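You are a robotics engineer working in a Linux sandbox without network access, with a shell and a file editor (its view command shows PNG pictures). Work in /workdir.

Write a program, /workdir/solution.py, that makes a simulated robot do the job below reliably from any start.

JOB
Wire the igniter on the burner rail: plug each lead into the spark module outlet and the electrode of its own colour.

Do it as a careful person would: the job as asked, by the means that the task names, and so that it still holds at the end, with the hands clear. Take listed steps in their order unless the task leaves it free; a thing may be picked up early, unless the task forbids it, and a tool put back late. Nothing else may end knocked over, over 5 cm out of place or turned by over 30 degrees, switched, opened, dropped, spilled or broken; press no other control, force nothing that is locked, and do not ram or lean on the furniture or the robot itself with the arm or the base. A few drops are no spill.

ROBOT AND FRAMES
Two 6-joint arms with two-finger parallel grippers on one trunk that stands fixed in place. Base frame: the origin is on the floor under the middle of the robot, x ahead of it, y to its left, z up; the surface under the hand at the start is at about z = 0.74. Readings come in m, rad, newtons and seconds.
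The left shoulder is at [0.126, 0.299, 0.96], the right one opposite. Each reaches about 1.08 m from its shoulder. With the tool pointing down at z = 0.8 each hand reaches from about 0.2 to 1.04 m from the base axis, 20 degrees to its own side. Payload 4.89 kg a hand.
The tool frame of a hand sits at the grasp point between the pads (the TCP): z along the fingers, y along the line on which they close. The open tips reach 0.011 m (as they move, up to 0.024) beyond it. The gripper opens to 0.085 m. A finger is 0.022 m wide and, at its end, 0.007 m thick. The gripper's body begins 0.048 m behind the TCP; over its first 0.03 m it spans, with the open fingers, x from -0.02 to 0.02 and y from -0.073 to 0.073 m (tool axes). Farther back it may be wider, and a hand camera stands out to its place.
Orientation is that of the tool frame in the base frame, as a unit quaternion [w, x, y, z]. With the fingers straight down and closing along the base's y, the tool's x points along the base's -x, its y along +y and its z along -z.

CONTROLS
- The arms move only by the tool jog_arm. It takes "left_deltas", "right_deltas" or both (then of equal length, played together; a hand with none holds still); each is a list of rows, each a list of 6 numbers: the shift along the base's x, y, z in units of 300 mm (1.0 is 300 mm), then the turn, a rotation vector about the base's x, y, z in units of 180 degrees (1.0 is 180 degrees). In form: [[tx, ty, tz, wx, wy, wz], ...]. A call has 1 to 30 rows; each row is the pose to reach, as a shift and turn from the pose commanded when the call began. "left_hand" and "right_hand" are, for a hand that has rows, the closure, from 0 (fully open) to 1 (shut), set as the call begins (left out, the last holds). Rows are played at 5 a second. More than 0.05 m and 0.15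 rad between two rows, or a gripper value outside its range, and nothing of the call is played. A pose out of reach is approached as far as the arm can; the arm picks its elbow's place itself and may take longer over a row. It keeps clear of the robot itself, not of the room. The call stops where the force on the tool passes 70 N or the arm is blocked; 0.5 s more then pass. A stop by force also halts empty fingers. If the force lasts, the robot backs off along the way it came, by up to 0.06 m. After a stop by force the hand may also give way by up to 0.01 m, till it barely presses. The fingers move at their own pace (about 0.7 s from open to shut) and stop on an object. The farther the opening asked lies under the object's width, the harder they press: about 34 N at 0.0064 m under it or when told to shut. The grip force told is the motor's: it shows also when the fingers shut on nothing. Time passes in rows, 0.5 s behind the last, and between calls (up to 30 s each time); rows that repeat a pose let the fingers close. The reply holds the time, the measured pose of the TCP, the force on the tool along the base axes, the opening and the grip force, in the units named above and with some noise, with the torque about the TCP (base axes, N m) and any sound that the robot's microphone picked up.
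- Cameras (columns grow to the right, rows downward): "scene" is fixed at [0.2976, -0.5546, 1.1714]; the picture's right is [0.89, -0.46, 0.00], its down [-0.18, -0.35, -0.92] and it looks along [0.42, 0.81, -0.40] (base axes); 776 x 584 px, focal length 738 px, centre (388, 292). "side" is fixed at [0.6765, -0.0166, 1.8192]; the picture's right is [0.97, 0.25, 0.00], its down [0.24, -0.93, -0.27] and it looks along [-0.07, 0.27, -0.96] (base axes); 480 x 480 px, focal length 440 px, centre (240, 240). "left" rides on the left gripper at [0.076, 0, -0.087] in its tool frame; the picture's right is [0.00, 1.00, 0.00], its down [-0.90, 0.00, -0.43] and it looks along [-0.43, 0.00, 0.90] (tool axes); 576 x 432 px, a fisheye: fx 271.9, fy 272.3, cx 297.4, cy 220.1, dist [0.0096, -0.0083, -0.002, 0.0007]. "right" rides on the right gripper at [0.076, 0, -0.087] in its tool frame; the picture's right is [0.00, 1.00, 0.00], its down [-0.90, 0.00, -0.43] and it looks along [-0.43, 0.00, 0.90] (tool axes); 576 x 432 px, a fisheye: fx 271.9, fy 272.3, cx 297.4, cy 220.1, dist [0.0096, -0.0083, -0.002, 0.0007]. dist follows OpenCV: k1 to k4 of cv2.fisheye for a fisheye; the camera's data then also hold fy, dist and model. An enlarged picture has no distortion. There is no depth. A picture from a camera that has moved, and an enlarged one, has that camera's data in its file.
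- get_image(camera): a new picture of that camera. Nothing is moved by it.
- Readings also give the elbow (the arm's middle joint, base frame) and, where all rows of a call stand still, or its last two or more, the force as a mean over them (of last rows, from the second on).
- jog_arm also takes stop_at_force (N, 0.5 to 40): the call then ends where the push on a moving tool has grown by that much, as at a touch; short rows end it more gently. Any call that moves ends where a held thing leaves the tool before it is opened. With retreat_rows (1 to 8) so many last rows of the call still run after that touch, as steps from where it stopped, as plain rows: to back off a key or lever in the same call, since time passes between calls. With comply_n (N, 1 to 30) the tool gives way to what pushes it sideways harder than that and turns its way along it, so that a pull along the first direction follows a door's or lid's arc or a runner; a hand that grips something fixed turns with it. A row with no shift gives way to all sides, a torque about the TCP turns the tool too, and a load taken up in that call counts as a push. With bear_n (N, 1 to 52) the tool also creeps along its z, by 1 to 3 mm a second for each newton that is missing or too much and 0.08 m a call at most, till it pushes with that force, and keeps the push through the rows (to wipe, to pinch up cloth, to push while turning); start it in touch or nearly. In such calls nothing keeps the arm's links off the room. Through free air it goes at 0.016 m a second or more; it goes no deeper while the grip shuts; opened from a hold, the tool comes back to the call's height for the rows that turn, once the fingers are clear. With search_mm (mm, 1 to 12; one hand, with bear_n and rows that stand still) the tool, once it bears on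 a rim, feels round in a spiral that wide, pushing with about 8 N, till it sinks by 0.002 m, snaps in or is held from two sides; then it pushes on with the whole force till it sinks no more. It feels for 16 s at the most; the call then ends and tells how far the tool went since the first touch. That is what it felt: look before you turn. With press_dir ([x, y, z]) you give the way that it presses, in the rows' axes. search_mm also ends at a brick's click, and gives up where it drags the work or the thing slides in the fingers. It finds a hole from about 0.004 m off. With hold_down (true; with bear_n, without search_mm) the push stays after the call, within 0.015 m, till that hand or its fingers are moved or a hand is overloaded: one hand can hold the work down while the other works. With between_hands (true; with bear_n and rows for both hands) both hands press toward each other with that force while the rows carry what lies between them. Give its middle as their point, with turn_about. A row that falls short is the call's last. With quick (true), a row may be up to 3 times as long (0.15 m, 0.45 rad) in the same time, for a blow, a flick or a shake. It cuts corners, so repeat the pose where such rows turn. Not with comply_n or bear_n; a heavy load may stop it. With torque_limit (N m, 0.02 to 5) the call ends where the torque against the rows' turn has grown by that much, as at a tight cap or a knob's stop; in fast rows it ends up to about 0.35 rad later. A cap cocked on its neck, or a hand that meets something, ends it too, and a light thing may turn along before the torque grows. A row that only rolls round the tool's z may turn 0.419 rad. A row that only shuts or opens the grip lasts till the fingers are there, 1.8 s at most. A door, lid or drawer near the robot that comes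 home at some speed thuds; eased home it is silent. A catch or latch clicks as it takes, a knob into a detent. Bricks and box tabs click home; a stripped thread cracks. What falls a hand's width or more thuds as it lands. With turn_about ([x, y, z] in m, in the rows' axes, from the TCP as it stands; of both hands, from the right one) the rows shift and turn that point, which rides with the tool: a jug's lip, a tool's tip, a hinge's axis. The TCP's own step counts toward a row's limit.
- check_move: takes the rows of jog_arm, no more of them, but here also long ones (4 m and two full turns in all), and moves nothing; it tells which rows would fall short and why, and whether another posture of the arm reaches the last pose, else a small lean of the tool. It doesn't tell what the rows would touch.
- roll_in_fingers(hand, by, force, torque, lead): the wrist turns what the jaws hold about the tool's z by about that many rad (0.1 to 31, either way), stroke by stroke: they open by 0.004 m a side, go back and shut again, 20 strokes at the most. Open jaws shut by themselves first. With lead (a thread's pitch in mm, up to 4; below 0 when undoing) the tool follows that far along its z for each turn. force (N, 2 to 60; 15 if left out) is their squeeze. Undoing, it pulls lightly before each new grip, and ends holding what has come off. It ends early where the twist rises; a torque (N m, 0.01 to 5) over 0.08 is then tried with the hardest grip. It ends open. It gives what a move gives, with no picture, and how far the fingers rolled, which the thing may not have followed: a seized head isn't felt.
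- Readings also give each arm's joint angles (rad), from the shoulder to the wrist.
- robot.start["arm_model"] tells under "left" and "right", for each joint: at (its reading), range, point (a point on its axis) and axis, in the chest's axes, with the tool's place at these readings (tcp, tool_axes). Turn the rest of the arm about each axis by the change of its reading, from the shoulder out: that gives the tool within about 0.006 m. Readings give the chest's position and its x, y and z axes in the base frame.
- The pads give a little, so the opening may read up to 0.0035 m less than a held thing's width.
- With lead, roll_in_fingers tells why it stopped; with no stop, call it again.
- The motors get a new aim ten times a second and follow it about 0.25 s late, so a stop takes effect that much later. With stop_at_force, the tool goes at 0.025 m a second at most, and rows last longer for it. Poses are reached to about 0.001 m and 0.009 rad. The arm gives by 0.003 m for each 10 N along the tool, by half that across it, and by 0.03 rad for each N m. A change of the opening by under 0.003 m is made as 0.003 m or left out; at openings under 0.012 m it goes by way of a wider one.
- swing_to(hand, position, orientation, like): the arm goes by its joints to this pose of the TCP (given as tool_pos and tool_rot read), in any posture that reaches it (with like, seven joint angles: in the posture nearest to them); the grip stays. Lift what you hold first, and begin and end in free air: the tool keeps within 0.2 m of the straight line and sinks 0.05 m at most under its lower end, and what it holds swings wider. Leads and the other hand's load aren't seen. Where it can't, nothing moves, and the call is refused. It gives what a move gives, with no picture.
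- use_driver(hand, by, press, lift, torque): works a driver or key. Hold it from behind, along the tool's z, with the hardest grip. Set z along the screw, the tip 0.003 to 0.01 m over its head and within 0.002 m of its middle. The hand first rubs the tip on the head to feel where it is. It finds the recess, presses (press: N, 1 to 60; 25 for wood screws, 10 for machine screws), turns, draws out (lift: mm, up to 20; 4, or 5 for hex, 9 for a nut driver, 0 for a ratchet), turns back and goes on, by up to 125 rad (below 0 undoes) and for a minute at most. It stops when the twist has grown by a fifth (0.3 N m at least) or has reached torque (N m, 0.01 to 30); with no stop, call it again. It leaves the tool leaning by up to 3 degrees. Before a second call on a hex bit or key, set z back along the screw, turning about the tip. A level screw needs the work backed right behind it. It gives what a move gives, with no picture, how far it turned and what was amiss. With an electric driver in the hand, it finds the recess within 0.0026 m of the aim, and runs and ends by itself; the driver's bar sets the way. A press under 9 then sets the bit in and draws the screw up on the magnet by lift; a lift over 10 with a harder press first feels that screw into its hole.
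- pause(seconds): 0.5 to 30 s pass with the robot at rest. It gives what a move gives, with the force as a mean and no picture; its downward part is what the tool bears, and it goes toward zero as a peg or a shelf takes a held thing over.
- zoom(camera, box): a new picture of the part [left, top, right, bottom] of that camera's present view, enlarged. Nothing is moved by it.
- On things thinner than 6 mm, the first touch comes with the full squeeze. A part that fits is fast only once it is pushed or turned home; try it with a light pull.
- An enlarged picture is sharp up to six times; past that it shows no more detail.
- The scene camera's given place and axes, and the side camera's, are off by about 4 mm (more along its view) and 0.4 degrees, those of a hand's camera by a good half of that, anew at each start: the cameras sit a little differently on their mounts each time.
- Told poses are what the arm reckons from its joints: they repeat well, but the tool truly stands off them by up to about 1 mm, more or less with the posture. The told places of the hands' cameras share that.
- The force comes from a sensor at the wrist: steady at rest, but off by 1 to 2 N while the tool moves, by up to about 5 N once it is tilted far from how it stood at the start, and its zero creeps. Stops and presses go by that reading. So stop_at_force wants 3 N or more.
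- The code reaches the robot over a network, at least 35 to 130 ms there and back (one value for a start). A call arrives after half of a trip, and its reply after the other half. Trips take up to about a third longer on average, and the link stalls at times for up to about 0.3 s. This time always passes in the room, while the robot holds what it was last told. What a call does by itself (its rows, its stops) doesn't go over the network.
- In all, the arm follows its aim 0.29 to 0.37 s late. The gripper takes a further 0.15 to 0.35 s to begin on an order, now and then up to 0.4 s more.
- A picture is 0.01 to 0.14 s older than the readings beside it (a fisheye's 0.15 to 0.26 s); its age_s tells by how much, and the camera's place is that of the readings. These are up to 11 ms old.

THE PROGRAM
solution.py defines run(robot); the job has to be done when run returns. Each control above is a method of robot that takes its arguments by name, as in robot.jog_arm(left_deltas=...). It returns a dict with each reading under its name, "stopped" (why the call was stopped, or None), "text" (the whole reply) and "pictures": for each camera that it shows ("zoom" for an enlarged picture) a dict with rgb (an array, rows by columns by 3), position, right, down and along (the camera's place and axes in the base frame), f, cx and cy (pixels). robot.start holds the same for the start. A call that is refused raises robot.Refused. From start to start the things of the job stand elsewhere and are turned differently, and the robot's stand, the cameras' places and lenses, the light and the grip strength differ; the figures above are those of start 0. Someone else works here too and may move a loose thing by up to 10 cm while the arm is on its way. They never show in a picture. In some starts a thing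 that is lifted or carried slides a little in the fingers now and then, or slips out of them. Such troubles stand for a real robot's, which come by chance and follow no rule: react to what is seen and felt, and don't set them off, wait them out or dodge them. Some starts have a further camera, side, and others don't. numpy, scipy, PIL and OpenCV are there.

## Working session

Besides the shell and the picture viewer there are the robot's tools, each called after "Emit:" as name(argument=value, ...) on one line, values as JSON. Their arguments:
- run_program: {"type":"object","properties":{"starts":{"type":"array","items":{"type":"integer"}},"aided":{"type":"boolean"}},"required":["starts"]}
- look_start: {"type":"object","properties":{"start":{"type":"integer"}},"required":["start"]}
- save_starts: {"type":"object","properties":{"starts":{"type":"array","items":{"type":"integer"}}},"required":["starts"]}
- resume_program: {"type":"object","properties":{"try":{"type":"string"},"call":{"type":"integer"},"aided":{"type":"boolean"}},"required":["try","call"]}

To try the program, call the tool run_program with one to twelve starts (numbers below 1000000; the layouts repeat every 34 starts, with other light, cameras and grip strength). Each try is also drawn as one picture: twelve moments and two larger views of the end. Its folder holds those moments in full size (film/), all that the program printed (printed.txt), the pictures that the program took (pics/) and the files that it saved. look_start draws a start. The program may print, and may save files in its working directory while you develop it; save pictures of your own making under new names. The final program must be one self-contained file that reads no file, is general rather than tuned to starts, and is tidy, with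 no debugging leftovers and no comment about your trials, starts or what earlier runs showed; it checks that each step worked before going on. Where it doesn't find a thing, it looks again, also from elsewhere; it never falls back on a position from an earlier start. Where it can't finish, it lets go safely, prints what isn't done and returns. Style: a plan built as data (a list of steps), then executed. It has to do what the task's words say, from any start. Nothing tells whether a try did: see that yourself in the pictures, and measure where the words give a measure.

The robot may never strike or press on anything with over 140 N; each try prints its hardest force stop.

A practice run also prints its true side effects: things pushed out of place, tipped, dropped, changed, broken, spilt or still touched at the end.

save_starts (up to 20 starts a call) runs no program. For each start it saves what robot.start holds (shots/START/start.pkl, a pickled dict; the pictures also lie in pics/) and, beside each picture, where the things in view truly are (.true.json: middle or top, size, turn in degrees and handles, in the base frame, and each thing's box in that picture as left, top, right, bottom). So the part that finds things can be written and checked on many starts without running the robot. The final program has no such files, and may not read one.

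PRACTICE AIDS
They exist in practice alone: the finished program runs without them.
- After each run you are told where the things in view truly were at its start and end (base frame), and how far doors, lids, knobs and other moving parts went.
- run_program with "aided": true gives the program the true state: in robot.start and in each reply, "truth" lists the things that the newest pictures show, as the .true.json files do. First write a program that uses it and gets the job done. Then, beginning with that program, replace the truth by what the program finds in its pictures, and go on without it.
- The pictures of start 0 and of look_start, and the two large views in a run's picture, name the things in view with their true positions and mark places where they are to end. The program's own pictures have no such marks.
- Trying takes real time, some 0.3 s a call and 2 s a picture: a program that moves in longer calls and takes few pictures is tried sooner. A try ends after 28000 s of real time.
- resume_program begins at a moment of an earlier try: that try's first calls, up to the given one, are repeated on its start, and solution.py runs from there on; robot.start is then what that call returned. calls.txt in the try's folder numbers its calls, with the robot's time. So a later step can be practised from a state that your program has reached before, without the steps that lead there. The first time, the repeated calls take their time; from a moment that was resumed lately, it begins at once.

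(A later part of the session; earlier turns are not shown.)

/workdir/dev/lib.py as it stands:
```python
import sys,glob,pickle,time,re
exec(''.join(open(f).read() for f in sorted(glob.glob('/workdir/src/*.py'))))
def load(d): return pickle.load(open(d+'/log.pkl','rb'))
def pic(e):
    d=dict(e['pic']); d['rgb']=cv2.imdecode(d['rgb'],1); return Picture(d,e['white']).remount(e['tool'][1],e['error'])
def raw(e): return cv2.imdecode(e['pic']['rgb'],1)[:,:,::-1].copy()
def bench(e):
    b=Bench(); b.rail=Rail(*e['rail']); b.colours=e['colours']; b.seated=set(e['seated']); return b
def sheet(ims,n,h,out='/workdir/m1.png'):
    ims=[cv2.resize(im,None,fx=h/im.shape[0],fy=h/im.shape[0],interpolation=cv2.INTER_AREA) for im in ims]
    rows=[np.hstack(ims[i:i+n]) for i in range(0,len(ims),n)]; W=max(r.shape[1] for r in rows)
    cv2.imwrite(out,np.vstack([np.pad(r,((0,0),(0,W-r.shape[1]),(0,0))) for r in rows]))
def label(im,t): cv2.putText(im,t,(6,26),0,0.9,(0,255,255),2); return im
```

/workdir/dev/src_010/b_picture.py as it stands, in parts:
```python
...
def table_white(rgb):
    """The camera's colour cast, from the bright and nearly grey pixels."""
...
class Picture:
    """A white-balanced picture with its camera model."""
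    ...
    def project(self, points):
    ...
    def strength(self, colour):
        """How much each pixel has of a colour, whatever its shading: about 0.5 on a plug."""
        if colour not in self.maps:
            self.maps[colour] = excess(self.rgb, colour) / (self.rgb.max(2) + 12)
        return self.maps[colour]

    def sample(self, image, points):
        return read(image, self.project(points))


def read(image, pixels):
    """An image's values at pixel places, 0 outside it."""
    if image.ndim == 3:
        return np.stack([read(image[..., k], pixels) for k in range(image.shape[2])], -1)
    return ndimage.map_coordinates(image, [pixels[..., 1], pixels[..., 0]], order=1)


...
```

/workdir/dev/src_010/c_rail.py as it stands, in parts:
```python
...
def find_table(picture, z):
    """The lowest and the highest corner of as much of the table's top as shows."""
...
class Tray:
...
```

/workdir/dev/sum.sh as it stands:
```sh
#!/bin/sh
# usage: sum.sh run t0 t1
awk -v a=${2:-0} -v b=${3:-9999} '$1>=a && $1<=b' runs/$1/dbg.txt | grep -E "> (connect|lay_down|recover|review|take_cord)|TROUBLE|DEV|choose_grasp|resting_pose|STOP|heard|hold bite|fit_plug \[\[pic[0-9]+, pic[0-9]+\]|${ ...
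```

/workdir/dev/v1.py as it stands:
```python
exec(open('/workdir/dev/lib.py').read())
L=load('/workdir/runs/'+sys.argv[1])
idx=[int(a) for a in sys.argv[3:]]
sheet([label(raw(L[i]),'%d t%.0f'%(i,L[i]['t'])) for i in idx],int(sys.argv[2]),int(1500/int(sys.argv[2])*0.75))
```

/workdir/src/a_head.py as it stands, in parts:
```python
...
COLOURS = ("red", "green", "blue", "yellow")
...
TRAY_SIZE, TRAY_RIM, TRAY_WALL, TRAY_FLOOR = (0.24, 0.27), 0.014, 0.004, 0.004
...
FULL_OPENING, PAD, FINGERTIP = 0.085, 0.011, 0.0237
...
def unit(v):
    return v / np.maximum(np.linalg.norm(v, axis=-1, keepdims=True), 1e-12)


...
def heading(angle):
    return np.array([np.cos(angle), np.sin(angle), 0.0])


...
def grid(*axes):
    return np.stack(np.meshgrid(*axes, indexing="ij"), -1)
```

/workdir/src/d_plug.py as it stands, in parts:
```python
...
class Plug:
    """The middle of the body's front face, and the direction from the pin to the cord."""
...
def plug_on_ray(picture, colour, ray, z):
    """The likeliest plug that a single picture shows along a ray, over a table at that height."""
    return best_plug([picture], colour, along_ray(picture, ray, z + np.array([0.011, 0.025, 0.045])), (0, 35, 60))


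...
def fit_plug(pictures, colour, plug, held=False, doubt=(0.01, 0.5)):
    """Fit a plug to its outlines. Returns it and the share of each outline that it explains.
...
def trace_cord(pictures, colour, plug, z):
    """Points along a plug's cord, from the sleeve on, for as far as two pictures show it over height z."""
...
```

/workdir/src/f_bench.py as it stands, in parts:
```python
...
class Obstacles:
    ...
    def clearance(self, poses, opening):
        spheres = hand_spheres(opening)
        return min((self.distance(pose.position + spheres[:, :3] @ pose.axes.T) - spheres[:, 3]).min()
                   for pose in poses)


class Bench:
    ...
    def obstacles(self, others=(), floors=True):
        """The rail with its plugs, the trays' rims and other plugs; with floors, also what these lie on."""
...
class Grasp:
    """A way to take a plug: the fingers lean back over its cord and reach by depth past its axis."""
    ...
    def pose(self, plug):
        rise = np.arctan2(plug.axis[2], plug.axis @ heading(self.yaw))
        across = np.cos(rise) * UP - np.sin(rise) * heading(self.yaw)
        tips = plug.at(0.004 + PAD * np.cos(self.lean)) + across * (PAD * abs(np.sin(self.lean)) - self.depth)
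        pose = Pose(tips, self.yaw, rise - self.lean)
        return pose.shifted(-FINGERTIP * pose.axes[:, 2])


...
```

View /workdir/m1.png

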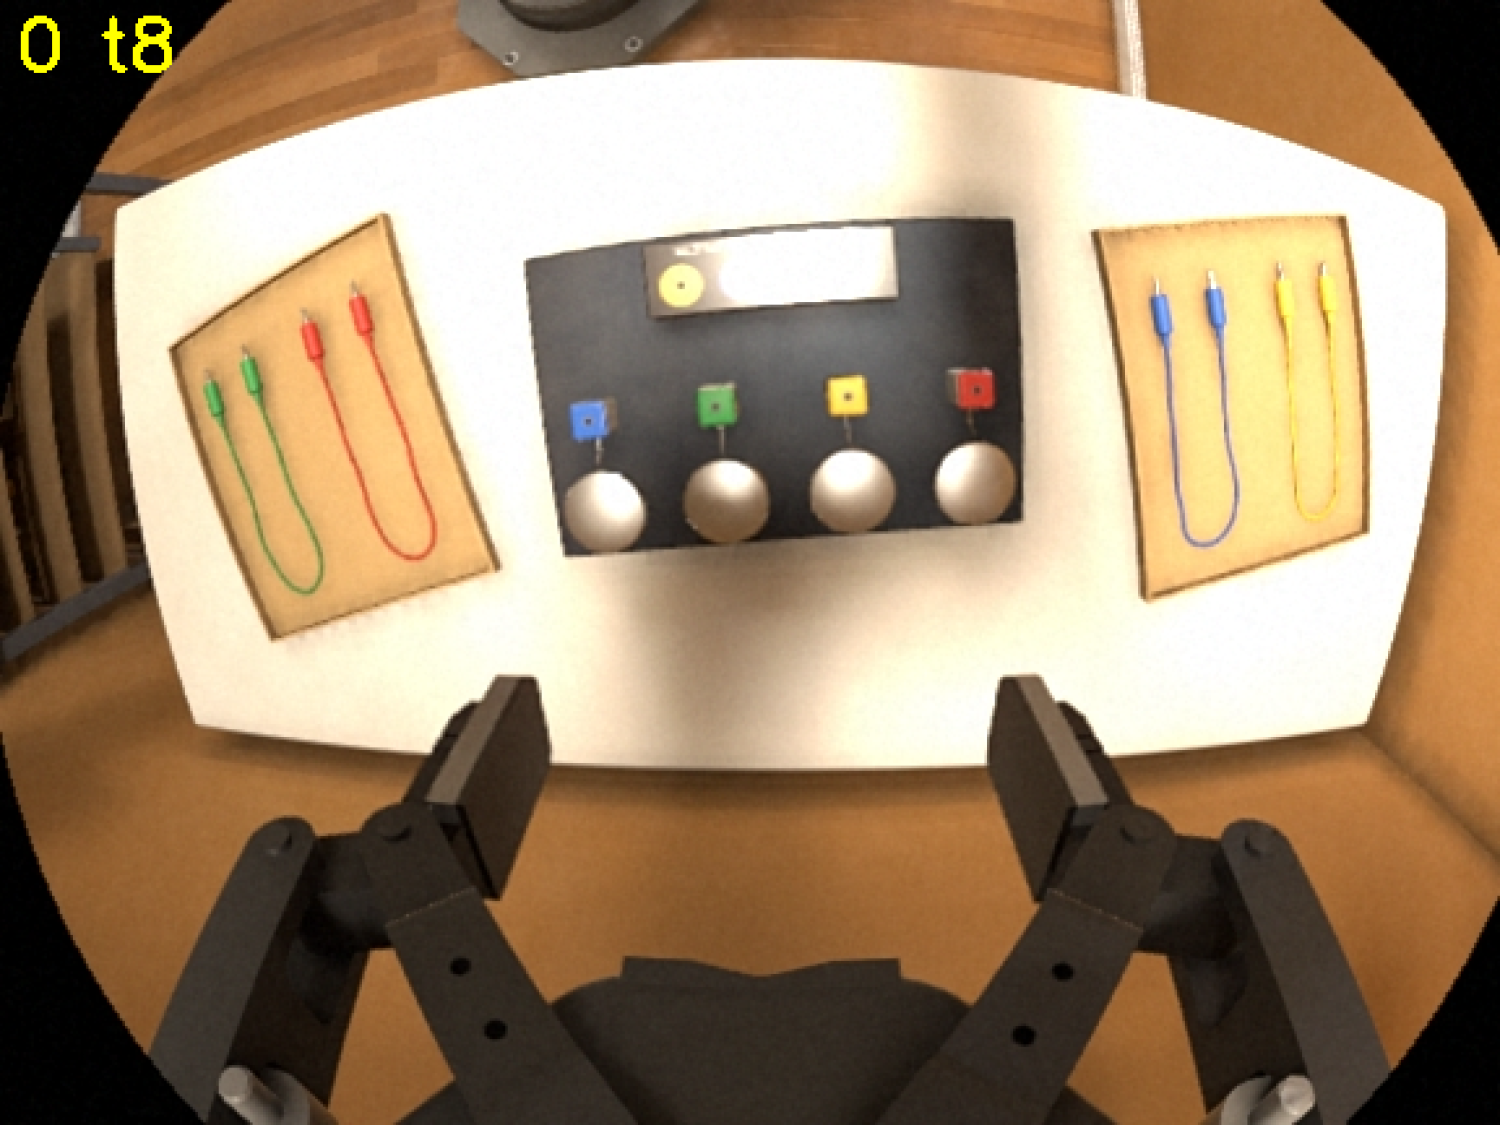

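```bash
cd /workdir; dev/sum.sh 011_start36 80 130 "trace_cord|pinch|gap 0.00"; dev/sum.sh 011_start36 240 275 "trace_cord"; tail -1 runs/011_start36/dbg.txt | cut -c1-160; python - <<'E'
exec(open('/workdir/dev/lib.py').read())
L=load('/workdir/runs/011_start36')
print([(i,round(e['t'])) for i,e in enumerate(L) if 80<e['t']<135 or 240<e['t']<265])
E
```

```text
  80.1 > connect [blue, electrode] call 40
  92.0    fit pic14 [Plug(c=[0.7093, 0.6076, 0.7521] yaw=-93 rise=10.2), [1.0, 0.554]] ERR [-1.7, -0.4, 0.1] rise_true 9
  92.0    None 
  92.0 > take_cord [blue, Plug(c=[0.7093, 0.6076, 0.7521] yaw=-93 rise=10.2), [Plug(c=[0.691, 0.7766, 0.7485] yaw=0 rise=35.0), Plug(c=[0.7091, 0.7318, 0.7485] yaw=7 rise=35.0)]] call 46
  97.2    trace_cord [[pic16, pic17], blue] -> arr(med 0.7064 max 0.7683) 
 100.5 > pinch [Plug(c=[0.7056, 0.5514, 0.7605] yaw=-94 rise=0.0), Grasp(yaw=-94 lean=0 d=0.0080 o=0.022), 0.004] call 52
 105.4     jog#55 [0.705, 0.5472, 0.7765] F [0.6, 0.5, 0.2] gap 0.0021 26.6 {} 
 106.3 > lay_down [blue] call 56
 106.3    resting_pose [blue] -> Pose([0.6288, 0.5626, 0.7665] -92 0) 
 111.8     jog#57 [0.7047, 0.5474, 0.9102] F [-0.2, 0.9, 0.0] gap 0.0021 26.5 {'stop_at_force': 8} 
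 115.6     jog#58 [0.6287, 0.5626, 0.9099] F [0.1, 0.4, 0.1] gap 0.0021 27.0 {'stop_at_force': 8} 
 122.5     jog#59 [0.6283, 0.5627, 0.7642] F [-0.4, 0.4, 1.7] gap 0.0021 26.2 {'stop_at_force': 4} STOP row 9 : force
 240.4     jog#112 [0.599, 0.3279, 0.8108] F [0.4, -0.3, 0.8] gap 0.0129 26.1 {'bear_n': 25} sank: [-0.0012, -0.0002, -0.0136] | heard: snap | STOP row 11 
 244.6 > connect [yellow, electrode] call 114
 256.4    fit pic31 [Plug(c=[0.7145, 0.591, 0.752] yaw=-88 rise=13.2), [0.8077, 0.9638]] ERR [-1.5, -0.0, -1.0] rise_true 14
 256.4    None 
 256.4 > take_cord [yellow, Plug(c=[0.7145, 0.591, 0.752] yaw=-88 rise=13.2), []] call 120
 261.5    trace_cord [[pic33, pic34], yellow] -> arr(med 0.7160 max 0.7817) 
 261.5   ! take_cord TROUBLE the fingers can get neither at the plug nor at its cord
 261.5   ! take TROUBLE the fingers can get neither at the plug nor at its cord
 261.5 > recover [yellow] call 124
 269.6    fit pic36 [Plug(c=[0.7151, 0.5911, 0.753] yaw=-88 rise=13.6), [0.9912, 1.0]] ERR [-0.9, 0.1, 0.0] rise_true 14
 269.6    None 
 269.6 > take_cord [yellow, Plug(c=[0.7151, 0.5911, 0.753] yaw=-88 rise=13.6), []] call 129
 274.9    trace_cord [[pic38, pic39], yellow] -> arr(med 0.7164 max 0.7818) 
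 274.9   ! take_cord TROUBLE the fingers can get neither at the plug nor at its cord
 274.9   ! take TROUBLE the fingers can get neither at the plug nor at its cord
 274.9 > recover [yellow] call 133
 890.8 END table [[0.396, -0.224], [1.02, 0.984]] trays [([0.7445, 0.0379, 0.7403], 6), ([0.7911, 0.7243, 0.7403], 22)] order ['blue', 'yellow', 'red', 'green']
[(13, 87), (14, 87), (15, 92), (16, 94), (17, 97), (30, 252), (31, 252), (32, 256), (33, 259), (34, 262)]
```

Emit:
save_starts(starts=[57,100,101,102,103,104,105,106,107,108,109,110,111,112,113,114,115,116,117,118])

```text
shots/57: start.pkl, pics/000_scene.true.json, pics/000_right.true.json, pics/000_left.true.json, pics/000_side.true.json
shots/100: start.pkl, pics/000_scene.true.json, pics/000_right.true.json, pics/000_left.true.json, pics/000_side.true.json
shots/101: start.pkl, pics/000_scene.true.json, pics/000_right.true.json, pics/000_left.true.json, pics/000_side.true.json
shots/102: start.pkl, pics/000_scene.true.json, pics/000_right.true.json, pics/000_left.true.json, pics/000_side.true.json
shots/103: start.pkl, pics/000_scene.true.json, pics/000_right.true.json, pics/000_left.true.json, pics/000_side.true.json
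shots/104: start.pkl, pics/000_scene.true.json, pics/000_right.true.json, pics/000_left.true.json, pics/000_side.true.json
shots/105: start.pkl, pics/000_scene.true.json, pics/000_right.true.json, pics/000_left.true.json, pics/000_side.true.json
shots/106: start.pkl, pics/000_scene.true.json, pics/000_right.true.json, pics/000_left.true.json, pics/000_side.true.json
shots/107: start.pkl, pics/000_scene.true.json, pics/000_right.true.json, pics/000_left.true.json, pics/000_side.true.json
shots/108: start.pkl, pics/000_scene.true.json, pics/000_right.true.json, pics/000_left.true.json, pics/000_side.true.json
shots/109: start.pkl, pics/000_scene.true.json, pics/000_right.true.json, pics/000_left.true.json, pics/000_side.true.json
shots/110: start.pkl, pics/000_scene.true.json, pics/000_right.true.json, pics/000_left.true.json, pics/000_side.true.json
shots/111: start.pkl, pics/000_scene.true.json, pics/000_right.true.json, pics/000_left.true.json, pics/000_side.true.json
shots/112: start.pkl, pics/000_scene.true.json, pics/000_right.true.json, pics/000_left.true.json, pics/000_side.true.json
shots/113: start.pkl, pics/000_scene.true.json, pics/000_right.true.json, pics/000_left.true.json, pics/000_side.true.json
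shots/114: start.pkl, pics/000_scene.true.json, pics/000_right.true.json, pics/000_left.true.json, pics/000_side.true.json
shots/115: start.pkl, pics/000_scene.true.json, pics/000_right.true.json, pics/000_left.true.json, pics/000_side.true.json
shots/116: start.pkl, pics/000_scene.true.json, pics/000_right.true.json, pics/000_left.true.json, pics/000_side.true.json
shots/117: start.pkl, pics/000_scene.true.json, pics/000_right.true.json, pics/000_left.true.json, pics/000_side.true.json
shots/118: start.pkl, pics/000_scene.true.json, pics/000_right.true.json, pics/000_left.true.json, pics/000_side.true.json
```

```bash
cd /workdir; python dev/v1.py 011_start36 3 13 15 16 30 32 33; cp m1.png m2.png; python - <<'E'
exec(open('/workdir/dev/lib.py').read())
import os
S=sorted(int(s) for s in os.listdir('shots'))
ims=[]
for s in S:
    st=pickle.load(open('shots/%d/start.pkl'%s,'rb')); d=st['pictures']['left']['rgb']
    ims.append(label(d[:,:,::-1].copy(),str(s)))
sheet(ims,9,130)
E
```

```text
(no output)
```

View /workdir/m2.png

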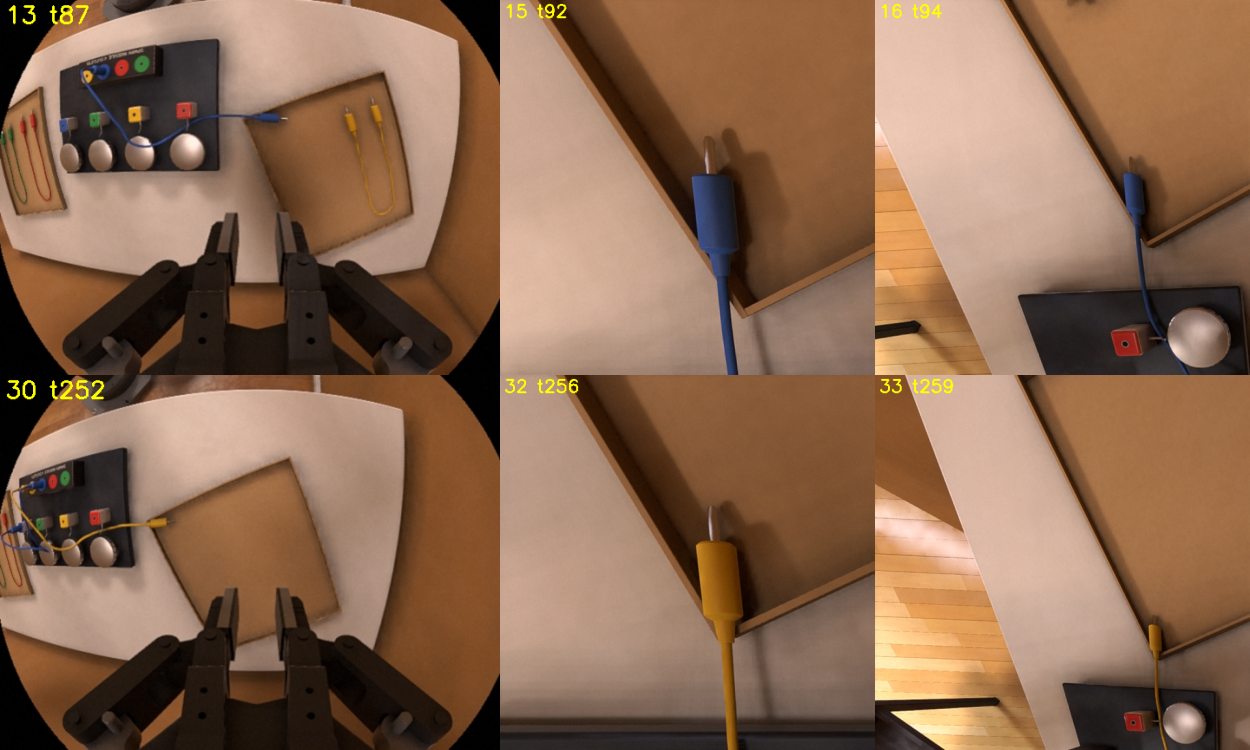

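View /workdir/m1.png

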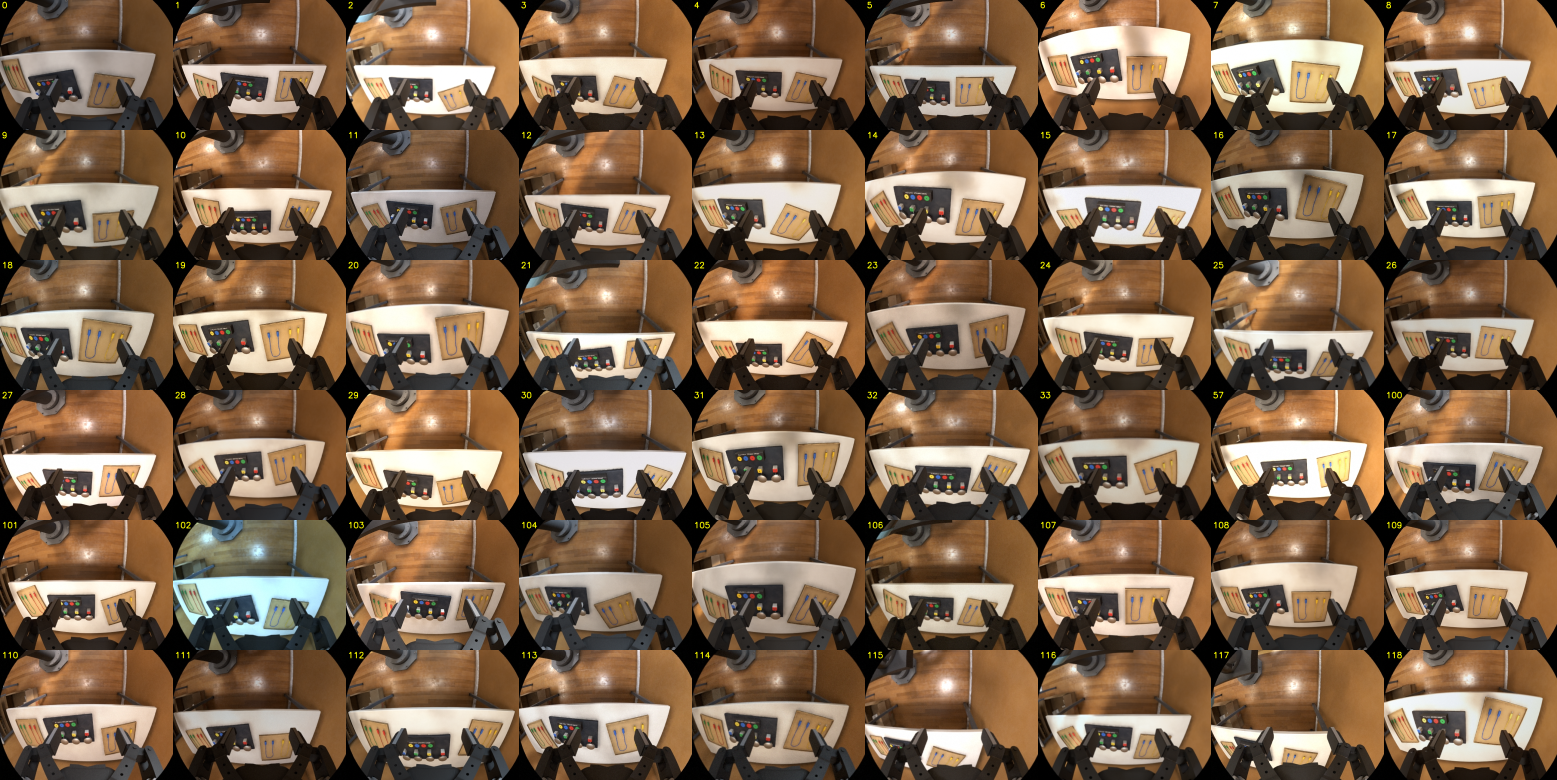

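```bash
cd /workdir; cat > dev/t_cord.py <<'E'
exec(open('/workdir/dev/lib.py').read())
L=load('/workdir/runs/011_start36')
b=bench(L[33]); b.trays=[Tray(np.array([0.7911,0.7243,0.7403]),np.radians(22),np.array(TRAY_SIZE))]
c='yellow'; P=[pic(L[31]),pic(L[32])]
s,pl=plug_on_ray(P[1],c,unit(np.array([0.716,0.591,0.753])-P[1].position),b.height); pl,_=fit_plug(P,c,pl)
P=[pic(L[33]),pic(L[34])]
pts=trace_cord(P,c,pl,b.height); ob=b.obstacles([pl],floors=False)
for point,way in zip(pts[2:],unit(pts[4:]-pts[:-4])):
    yaw=np.arctan2(way[1],way[0]); piece=Plug(point-(PAD+0.004)*heading(yaw),heading(yaw))
    print(point.round(4),way.round(2),[round(1000*ob.clearance([Grasp(yaw,0,d,0.022).pose(piece)],0.022),1) for d in (0.008,0.005,0.003)])
print(len(pts),pts[-1])
ims=[]
for k,p in zip((33,34),P):
    im=raw(L[k])
    for q in p.project(pts): cv2.circle(im,tuple(q.round().astype(int)),2,(255,0,255),-1)
    ims.append(im)
ims+=[(np.dstack([p.strength(c)]*3)*400).clip(0,255).astype(np.uint8) for p in P]
sheet(ims,4,380)
E
python dev/t_cord.py
```

```text
[0.7159 0.555  0.7606] [-0.   -0.98  0.21] [np.float64(-1.7), np.float64(1.3), np.float64(3.3)]
[0.7155 0.5492 0.7617] [-0.03 -0.98  0.21] [np.float64(-0.6), np.float64(2.4), np.float64(4.4)]
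[0.7152 0.5433 0.7627] [-0.05 -0.98  0.19] [np.float64(0.5), np.float64(2.3), np.float64(4.0)]
[0.715  0.5374 0.764 ] [-0.04 -0.98  0.21] [np.float64(-0.3), np.float64(2.7), np.float64(4.7)]
[0.7148 0.5315 0.7653] [-0.01 -0.98  0.2 ] [np.float64(0.8), np.float64(3.1), np.float64(4.8)]
[0.7146 0.5257 0.7666] [ 0.03 -0.98  0.2 ] [np.float64(-0.8), np.float64(0.2), np.float64(0.2)]
[0.715  0.5198 0.7676] [ 0.06 -0.98  0.18] [np.float64(-5.1), np.float64(-5.1), np.float64(-5.1)]
[0.7157 0.5139 0.7687] [ 0.09 -0.98  0.16] [np.float64(-10.4), np.float64(-10.4), np.float64(-10.4)]
[0.7163 0.508  0.7695] [ 0.1  -0.98  0.15] [np.float64(-16.2), np.float64(-16.2), np.float64(-16.2)]
[0.7169 0.5021 0.7704] [ 0.06 -0.99  0.14] [np.float64(-18.1), np.float64(-18.1), np.float64(-18.1)]
[0.7174 0.4962 0.7712] [ 0.06 -0.99  0.14] [np.float64(-18.7), np.float64(-18.7), np.float64(-18.7)]
[0.7173 0.4902 0.7721] [ 0.08 -0.98  0.17] [np.float64(-18.7), np.float64(-18.7), np.float64(-18.7)]
[0.7178 0.4843 0.773 ] [ 0.09 -0.98  0.2 ] [np.float64(-19.5), np.float64(-19.5), np.float64(-18.1)]
[0.7187 0.4786 0.7744] [ 0.16 -0.96  0.23] [np.float64(-19.7), np.float64(-18.7), np.float64(-16.7)]
[0.7197 0.4728 0.7758] [ 0.21 -0.94  0.28] [np.float64(-19.5), np.float64(-17.3), np.float64(-15.3)]
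[0.7211 0.4673 0.7777] [ 0.27 -0.91  0.32] [np.float64(-18.5), np.float64(-15.5), np.float64(-13.5)]
20 [0.72508822 0.45688459 0.78204048]
```

View /workdir/m1.png

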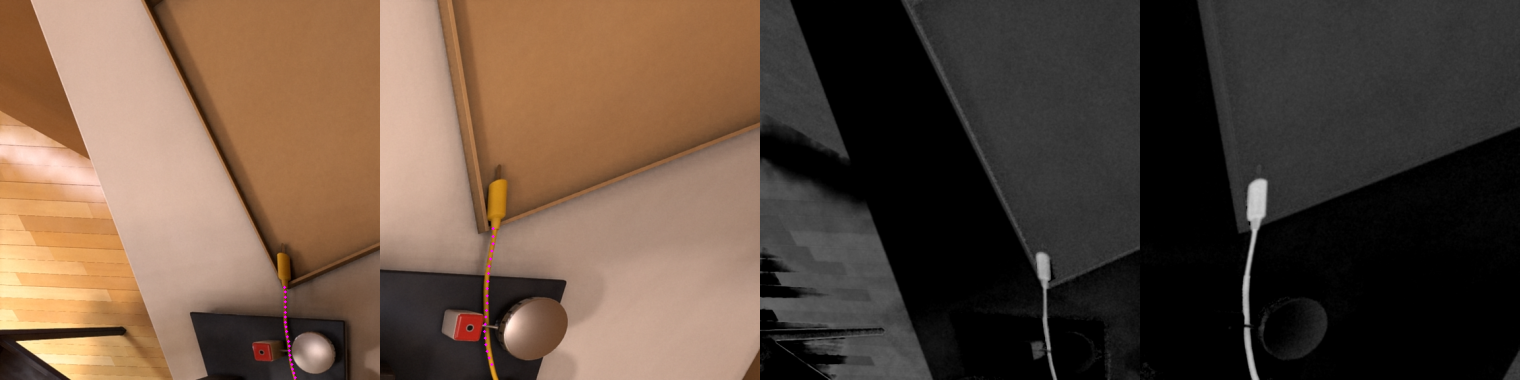

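Emit:
save_starts(starts=[119,120,121,122,123,124,125,126,127,128,129,130,131,132,133,134,135,136,137,138])

```text
shots/119: start.pkl, pics/000_scene.true.json, pics/000_right.true.json, pics/000_left.true.json, pics/000_side.true.json
shots/120: start.pkl, pics/000_scene.true.json, pics/000_right.true.json, pics/000_left.true.json, pics/000_side.true.json
shots/121: start.pkl, pics/000_scene.true.json, pics/000_right.true.json, pics/000_left.true.json, pics/000_side.true.json
shots/122: start.pkl, pics/000_scene.true.json, pics/000_right.true.json, pics/000_left.true.json, pics/000_side.true.json
shots/123: start.pkl, pics/000_scene.true.json, pics/000_right.true.json, pics/000_left.true.json, pics/000_side.true.json
shots/124: start.pkl, pics/000_scene.true.json, pics/000_right.true.json, pics/000_left.true.json, pics/000_side.true.json
shots/125: start.pkl, pics/000_scene.true.json, pics/000_right.true.json, pics/000_left.true.json, pics/000_side.true.json
shots/126: start.pkl, pics/000_scene.true.json, pics/000_right.true.json, pics/000_left.true.json, pics/000_side.true.json
shots/127: start.pkl, pics/000_scene.true.json, pics/000_right.true.json, pics/000_left.true.json, pics/000_side.true.json
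shots/128: start.pkl, pics/000_scene.true.json, pics/000_right.true.json, pics/000_left.true.json, pics/000_side.true.json
shots/129: start.pkl, pics/000_scene.true.json, pics/000_right.true.json, pics/000_left.true.json, pics/000_side.true.json
shots/130: start.pkl, pics/000_scene.true.json, pics/000_right.true.json, pics/000_left.true.json, pics/000_side.true.json
shots/131: start.pkl, pics/000_scene.true.json, pics/000_right.true.json, pics/000_left.true.json, pics/000_side.true.json
shots/132: start.pkl, pics/000_scene.true.json, pics/000_right.true.json, pics/000_left.true.json, pics/000_side.true.json
shots/133: start.pkl, pics/000_scene.true.json, pics/000_right.true.json, pics/000_left.true.json, pics/000_side.true.json
shots/134: start.pkl, pics/000_scene.true.json, pics/000_right.true.json, pics/000_left.true.json, pics/000_side.true.json
shots/135: start.pkl, pics/000_scene.true.json, pics/000_right.true.json, pics/000_left.true.json, pics/000_side.true.json
shots/136: start.pkl, pics/000_scene.true.json, pics/000_right.true.json, pics/000_left.true.json, pics/000_side.true.json
shots/137: start.pkl, pics/000_scene.true.json, pics/000_right.true.json, pics/000_left.true.json, pics/000_side.true.json
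shots/138: start.pkl, pics/000_scene.true.json, pics/000_right.true.json, pics/000_left.true.json, pics/000_side.true.json
```

Emit:
save_starts(starts=[139,140,141,142,143,144,145,146,147,148,149,150,151,152,153,154,155,156,157,158])

```text
shots/139: start.pkl, pics/000_scene.true.json, pics/000_right.true.json, pics/000_left.true.json, pics/000_side.true.json
shots/140: start.pkl, pics/000_scene.true.json, pics/000_right.true.json, pics/000_left.true.json, pics/000_side.true.json
shots/141: start.pkl, pics/000_scene.true.json, pics/000_right.true.json, pics/000_left.true.json, pics/000_side.true.json
shots/142: start.pkl, pics/000_scene.true.json, pics/000_right.true.json, pics/000_left.true.json, pics/000_side.true.json
shots/143: start.pkl, pics/000_scene.true.json, pics/000_right.true.json, pics/000_left.true.json, pics/000_side.true.json
shots/144: start.pkl, pics/000_scene.true.json, pics/000_right.true.json, pics/000_left.true.json, pics/000_side.true.json
shots/145: start.pkl, pics/000_scene.true.json, pics/000_right.true.json, pics/000_left.true.json, pics/000_side.true.json
shots/146: start.pkl, pics/000_scene.true.json, pics/000_right.true.json, pics/000_left.true.json, pics/000_side.true.json
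shots/147: start.pkl, pics/000_scene.true.json, pics/000_right.true.json, pics/000_left.true.json, pics/000_side.true.json
shots/148: start.pkl, pics/000_scene.true.json, pics/000_right.true.json, pics/000_left.true.json, pics/000_side.true.json
shots/149: start.pkl, pics/000_scene.true.json, pics/000_right.true.json, pics/000_left.true.json, pics/000_side.true.json
shots/150: start.pkl, pics/000_scene.true.json, pics/000_right.true.json, pics/000_left.true.json, pics/000_side.true.json
shots/151: start.pkl, pics/000_scene.true.json, pics/000_right.true.json, pics/000_left.true.json, pics/000_side.true.json
shots/152: start.pkl, pics/000_scene.true.json, pics/000_right.true.json, pics/000_left.true.json, pics/000_side.true.json
shots/153: start.pkl, pics/000_scene.true.json, pics/000_right.true.json, pics/000_left.true.json, pics/000_side.true.json
shots/154: start.pkl, pics/000_scene.true.json, pics/000_right.true.json, pics/000_left.true.json, pics/000_side.true.json
shots/155: start.pkl, pics/000_scene.true.json, pics/000_right.true.json, pics/000_left.true.json, pics/000_side.true.json
shots/156: start.pkl, pics/000_scene.true.json, pics/000_right.true.json, pics/000_left.true.json, pics/000_side.true.json
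shots/157: start.pkl, pics/000_scene.true.json, pics/000_right.true.json, pics/000_left.true.json, pics/000_side.true.json
shots/158: start.pkl, pics/000_scene.true.json, pics/000_right.true.json, pics/000_left.true.json, pics/000_side.true.json
```

```bash
cd /workdir; cat > dev/t_light.py <<'E'
exec(open('/workdir/dev/lib.py').read())
import os,json
rows=[]
for s in sorted(int(s) for s in os.listdir('shots')):
    st=pickle.load(open('shots/%d/start.pkl'%s,'rb')); d=st['pictures']['left']; p=Picture(d)
    T=json.load(open('shots/%d/pics/000_left.true.json'%s)); T=T['things'] if isinstance(T,dict) else T
    out={}
    for c in COLOURS:
        v=[float(p.sample(ndimage.maximum_filter(p.strength(c),3),np.array([t['centre']]))[0]) for t in T if t['name']==c+' plug']
        out[c]=max(v) if v else np.nan
    ty=[]; tb=[]
    for t in T:
        if 'tray' in t['name']:
            pts=np.array(t['centre'])+grid(np.linspace(-.08,.08,9),np.linspace(-.08,.08,9),[0]).reshape(-1,3)
            ty.append(np.percentile(p.sample(p.strength('yellow'),pts),70)); r,g,b=p.sample(p.rgb,pts).T; tb.append(np.percentile((r-b)/(r+12),60))
    tab=find_table(p,0.74)
    w=table_white(d['rgb']); clip=(d['rgb'].max(2)>=250).mean()
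    rows.append((s,*w,clip,*[out[c] for c in COLOURS],max(ty,default=np.nan),max(tb,default=np.nan),*(tab.ravel() if tab is not None else [np.nan]*4)))
R=np.array(rows); np.set_printoptions(precision=2,suppress=True,linewidth=200)
print('s, white rgb, clip, red green blue yellow, tray yellow, tray brown, table x0 y0 x1 y1')
print(np.nanpercentile(R,[0,5,50,95,100],axis=0))
bad=(R[:,4]>0.12)|(R[:,9]>0.2)|(R[:,8]<0.38)|(R[:,14]<0.95)|(R[:,14]>1.02)|(R[:,13]>1.05)|(R[:,13]<0.98)|(np.abs(R[:,1:4]-1).max(1)>0.12)|(R[:,10]<0.3)
print(R[bad])
E
python dev/t_light.py
```

```text
s, white rgb, clip, red green blue yellow, tray yellow, tray brown, table x0 y0 x1 y1
[[  0.     0.99   0.98   0.83   0.     0.43   0.34   0.     0.     0.06   0.06   0.41  -0.32   0.82  -0.06]
 [  4.65   1.03   0.99   0.86   0.     0.49   0.45   0.43   0.05   0.14   0.28   0.49  -0.3    1.01   0.51]
 [111.5    1.09   1.     0.9    0.03   0.57   0.57   0.53   0.47   0.15   0.36   0.5   -0.21   1.02   0.98]
 [153.35   1.14   1.01   0.96   0.19   0.61   0.62   0.56   0.56   0.18   0.39   0.51   0.     1.04   0.99]
 [158.     1.2    1.07   1.     0.27   0.64   0.63   0.65   0.62   0.21   0.42   0.85   0.28   1.04   1.  ]]
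[[  0.     1.06   0.99   0.95   0.     0.6    0.59   0.55   0.04   0.15   0.38   0.5   -0.32   1.02   0.88]
 [  2.     1.09   0.99   0.92   0.14   0.48   0.53   0.51   0.56   0.2    0.27   0.47  -0.21   1.02   0.99]
 [  4.     1.13   0.99   0.88   0.     0.55   0.52   0.51   0.31   0.15   0.38   0.51  -0.2    1.03   0.99]
 [  6.     1.15   0.99   0.86   0.2    0.58   0.62   0.55   0.62   0.15   0.34   0.49   0.26   1.02   0.88]
 [  7.     1.07   1.03   0.9    0.15   0.58   0.59   0.52   0.43   0.15   0.35   0.51  -0.11   1.02   0.93]
 [  8.     1.02   1.     0.97   0.     0.57   0.51   0.45   0.36   0.16   0.42   0.5   -0.2    1.02   0.99]
 [  9.     1.06   1.01   0.93   0.     0.54   0.52   0.37   0.3    0.15   0.37   0.5   -0.25   1.03   0.95]
 [ 13.     1.04   1.     0.95   0.     0.52   0.46   0.44   0.39   0.16   0.41   0.51  -0.21   1.04   0.94]
 [ 15.     1.     1.     1.     0.01   0.56   0.49   0.     0.32   0.16   0.42   0.51  -0.21   1.03   0.99]
 [ 16.     1.08   1.01   0.91   0.     0.55   0.53   0.54   0.5    0.16   0.38   0.51  -0.29   1.02   0.89]
 [ 17.     1.07   1.01   0.92   0.08   0.57   0.55   0.54   0.5    0.16   0.36   0.5   -0.3    1.02   0.89]
 [ 19.     1.11   1.01   0.88   0.05   0.59   0.61   0.54   0.5    0.16   0.37   0.51  -0.2    1.02   0.98]
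 [ 22.     1.15   1.     0.85   0.12   0.59   0.59   0.51   0.43   0.15   0.36   0.5   -0.26   1.03   0.94]
 [ 23.     1.13   0.99   0.88   0.     0.59   0.55   0.56   0.48   0.16   0.38   0.5   -0.26   1.03   0.94]
 [ 24.     1.09   1.01   0.9    0.07   0.59   0.61   0.53   0.34   0.15   0.37   0.5   -0.3    1.02   0.88]
 [ 25.     1.05   1.01   0.94   0.     0.58   0.6    0.49   0.05   0.15   0.36   0.5   -0.22   1.02   0.99]
 [ 27.     1.13   0.98   0.89   0.16   0.49   0.52   0.53   0.55    nan    nan   0.65   0.28   1.03   0.83]
 [ 28.     1.12   1.     0.88   0.     0.55   0.54   0.52   0.48   0.15   0.38   0.5   -0.26   1.02   0.94]
 [ 29.     1.13   1.     0.86   0.19   0.59   0.6    0.51   0.47   0.16   0.36   0.5    0.13   1.03   0.89]
 [ 30.     1.01   0.99   0.99   0.     0.58   0.6    0.43   0.42   0.15   0.35   0.5   -0.26   1.04   0.95]
 [ 31.     1.09   1.     0.91   0.     0.61   0.63   0.52   0.48   0.15   0.38   0.51  -0.3    1.02   0.88]
 [ 57.     1.13   1.     0.87   0.23   0.43   0.49   0.51   0.12   0.21   0.3    0.52  -0.24   1.    -0.06]
 [102.     0.99   1.07   0.93   0.17   0.49   0.34   0.65   0.     0.06   0.06   0.54  -0.17   0.82   0.05]
 [106.     1.07   1.01   0.91   0.     0.57   0.59   0.5    0.1    0.15   0.37   0.5   -0.2    1.02   0.99]
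 [108.     1.12   1.     0.88   0.04   0.57   0.57   0.55   0.49   0.17   0.39   0.51  -0.3    1.02   0.89]
 [109.     1.1    1.01   0.9    0.     0.6    0.59   0.52   0.45   0.14   0.38   0.5   -0.26   1.02   0.93]
 [111.     1.05   1.     0.95   0.     0.57   0.53   0.53   0.46   0.13   0.38   0.5   -0.26   1.02   0.93]
 [115.     1.09   0.99   0.92   0.07   0.47   0.44   0.5    0.47   0.15   0.33   0.5   -0.28   1.04   0.52]
 [116.     1.05   1.     0.94   0.     0.55   0.55   0.51   0.03   0.15   0.37   0.5   -0.21   1.02   0.99]
 [117.     1.09   1.     0.9    0.07   0.54   0.54   0.53   0.57    nan    nan   0.49  -0.2    1.01   0.51]
 [118.     1.03   1.01   0.96   0.     0.57   0.51   0.48   0.39   0.14   0.41   0.51  -0.31   1.02   0.73]
 [119.     1.11   1.     0.89   0.16   0.57   0.55   0.53   0.6    0.17   0.35   0.5   -0.3    1.02   0.88]
 [120.     1.13   1.     0.87   0.2    0.54   0.62   0.47   0.17   0.2    0.29   0.85   0.18   1.02   0.82]
 [122.     1.13   0.98   0.89   0.27   0.5    0.48   0.51   0.07   0.2    0.28   0.5   -0.22   1.03   0.02]
 [124.     1.07   1.01   0.92   0.08   0.53   0.54   0.48   0.42   0.15   0.35   0.5   -0.25   1.02   0.94]
 [125.     1.11   1.     0.89   0.     0.57   0.53   0.55   0.49   0.14   0.38   0.5   -0.25   1.02   0.94]
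 [126.     1.09   1.     0.9    0.05   0.58   0.57   0.54   0.04   0.15   0.36   0.51  -0.32   1.03   0.89]
 [127.     1.1    1.     0.9    0.17   0.56   0.57   0.52   0.49   0.15   0.34   0.51  -0.21   1.02   0.99]
 [129.     1.12   0.99   0.89   0.18   0.52   0.55   0.52   0.48   0.14   0.27   0.64   0.23   1.03   0.83]
 [130.     1.12   0.99   0.89   0.13   0.57   0.54   0.54   0.6    0.15   0.34   0.5   -0.26   1.02   0.94]
 [131.     1.08   1.01   0.91   0.09   0.58   0.57   0.51   0.34   0.15   0.37   0.51  -0.3    1.02   0.89]
 [132.     1.12   1.     0.89   0.15   0.54   0.57   0.51   0.5    0.15   0.33   0.51  -0.26   1.02   0.93]
 [133.     1.06   1.     0.94   0.07   0.58   0.59   0.54   0.53   0.15   0.37   0.5   -0.3    1.02   0.89]
 [134.     1.1    1.01   0.88   0.15   0.55   0.56   0.54   0.53   0.16   0.35   0.51  -0.2    1.02   0.99]
 [135.     1.17   0.99   0.85   0.12   0.58   0.58   0.06   0.51   0.16   0.36   0.5   -0.2    1.02   0.99]
 [136.     1.2    0.98   0.83   0.03   0.53   0.52   0.53   0.47   0.17   0.38   0.51  -0.29   1.02   0.89]
 [137.     1.16   0.98   0.86   0.     0.59   0.58   0.52   0.47   0.16   0.38   0.5   -0.22   1.03   0.99]
 [138.     1.11   0.99   0.89   0.12   0.55   0.55   0.54   0.4    0.16   0.36   0.5   -0.22   1.02   0.99]
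 [140.     1.1    1.     0.9    0.24   0.51   0.54   0.51   0.43   0.2    0.25   0.41  -0.2    1.02   0.99]
 [141.     1.1    1.01   0.9    0.02   0.57   0.55   0.52   0.03   0.15   0.36   0.5   -0.2    1.02   0.98]
 [142.     1.1    0.99   0.9    0.16   0.55   0.57   0.52   0.48   0.15   0.34   0.51  -0.3    1.02   0.89]
 [143.     1.04   1.01   0.95   0.     0.51   0.43   0.52   0.45   0.15   0.37   0.5   -0.26   1.04   0.95]
 [145.     1.1    1.     0.91   0.     0.61   0.59   0.51   0.41   0.14   0.38   0.5   -0.26   1.02   0.94]
 [147.     1.12   1.     0.88   0.07   0.46   0.4    0.5    0.51   0.15   0.33   0.48  -0.24   1.04   0.51]
 [149.     1.09   1.     0.9    0.15   0.51   0.48   0.53   0.06   0.16   0.38   0.51  -0.24   1.02   0.94]
 [151.     1.06   1.02   0.92   0.     0.57   0.56   0.53   0.05   0.14   0.35   0.5   -0.2    1.02   0.98]
 [152.     1.06   1.     0.95   0.     0.56   0.54   0.49   0.43   0.14   0.37   0.5   -0.32   1.04   0.89]
 [153.     1.1    1.     0.9    0.03   0.61   0.6    0.53   0.49   0.16   0.38   0.51  -0.3    1.02   0.88]
 [154.     1.13   1.01   0.87   0.11   0.58   0.6    0.53   0.49   0.16   0.35   0.5   -0.2    1.01   0.98]
 [157.     1.03   0.99   0.98   0.     0.57   0.58   0.3    0.32   0.14   0.39   0.5   -0.21   1.02   0.99]
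 [158.     1.11   1.     0.89   0.09   0.5    0.51   0.53   0.5    0.16   0.28   0.5   -0.26   1.02   0.53]]
```

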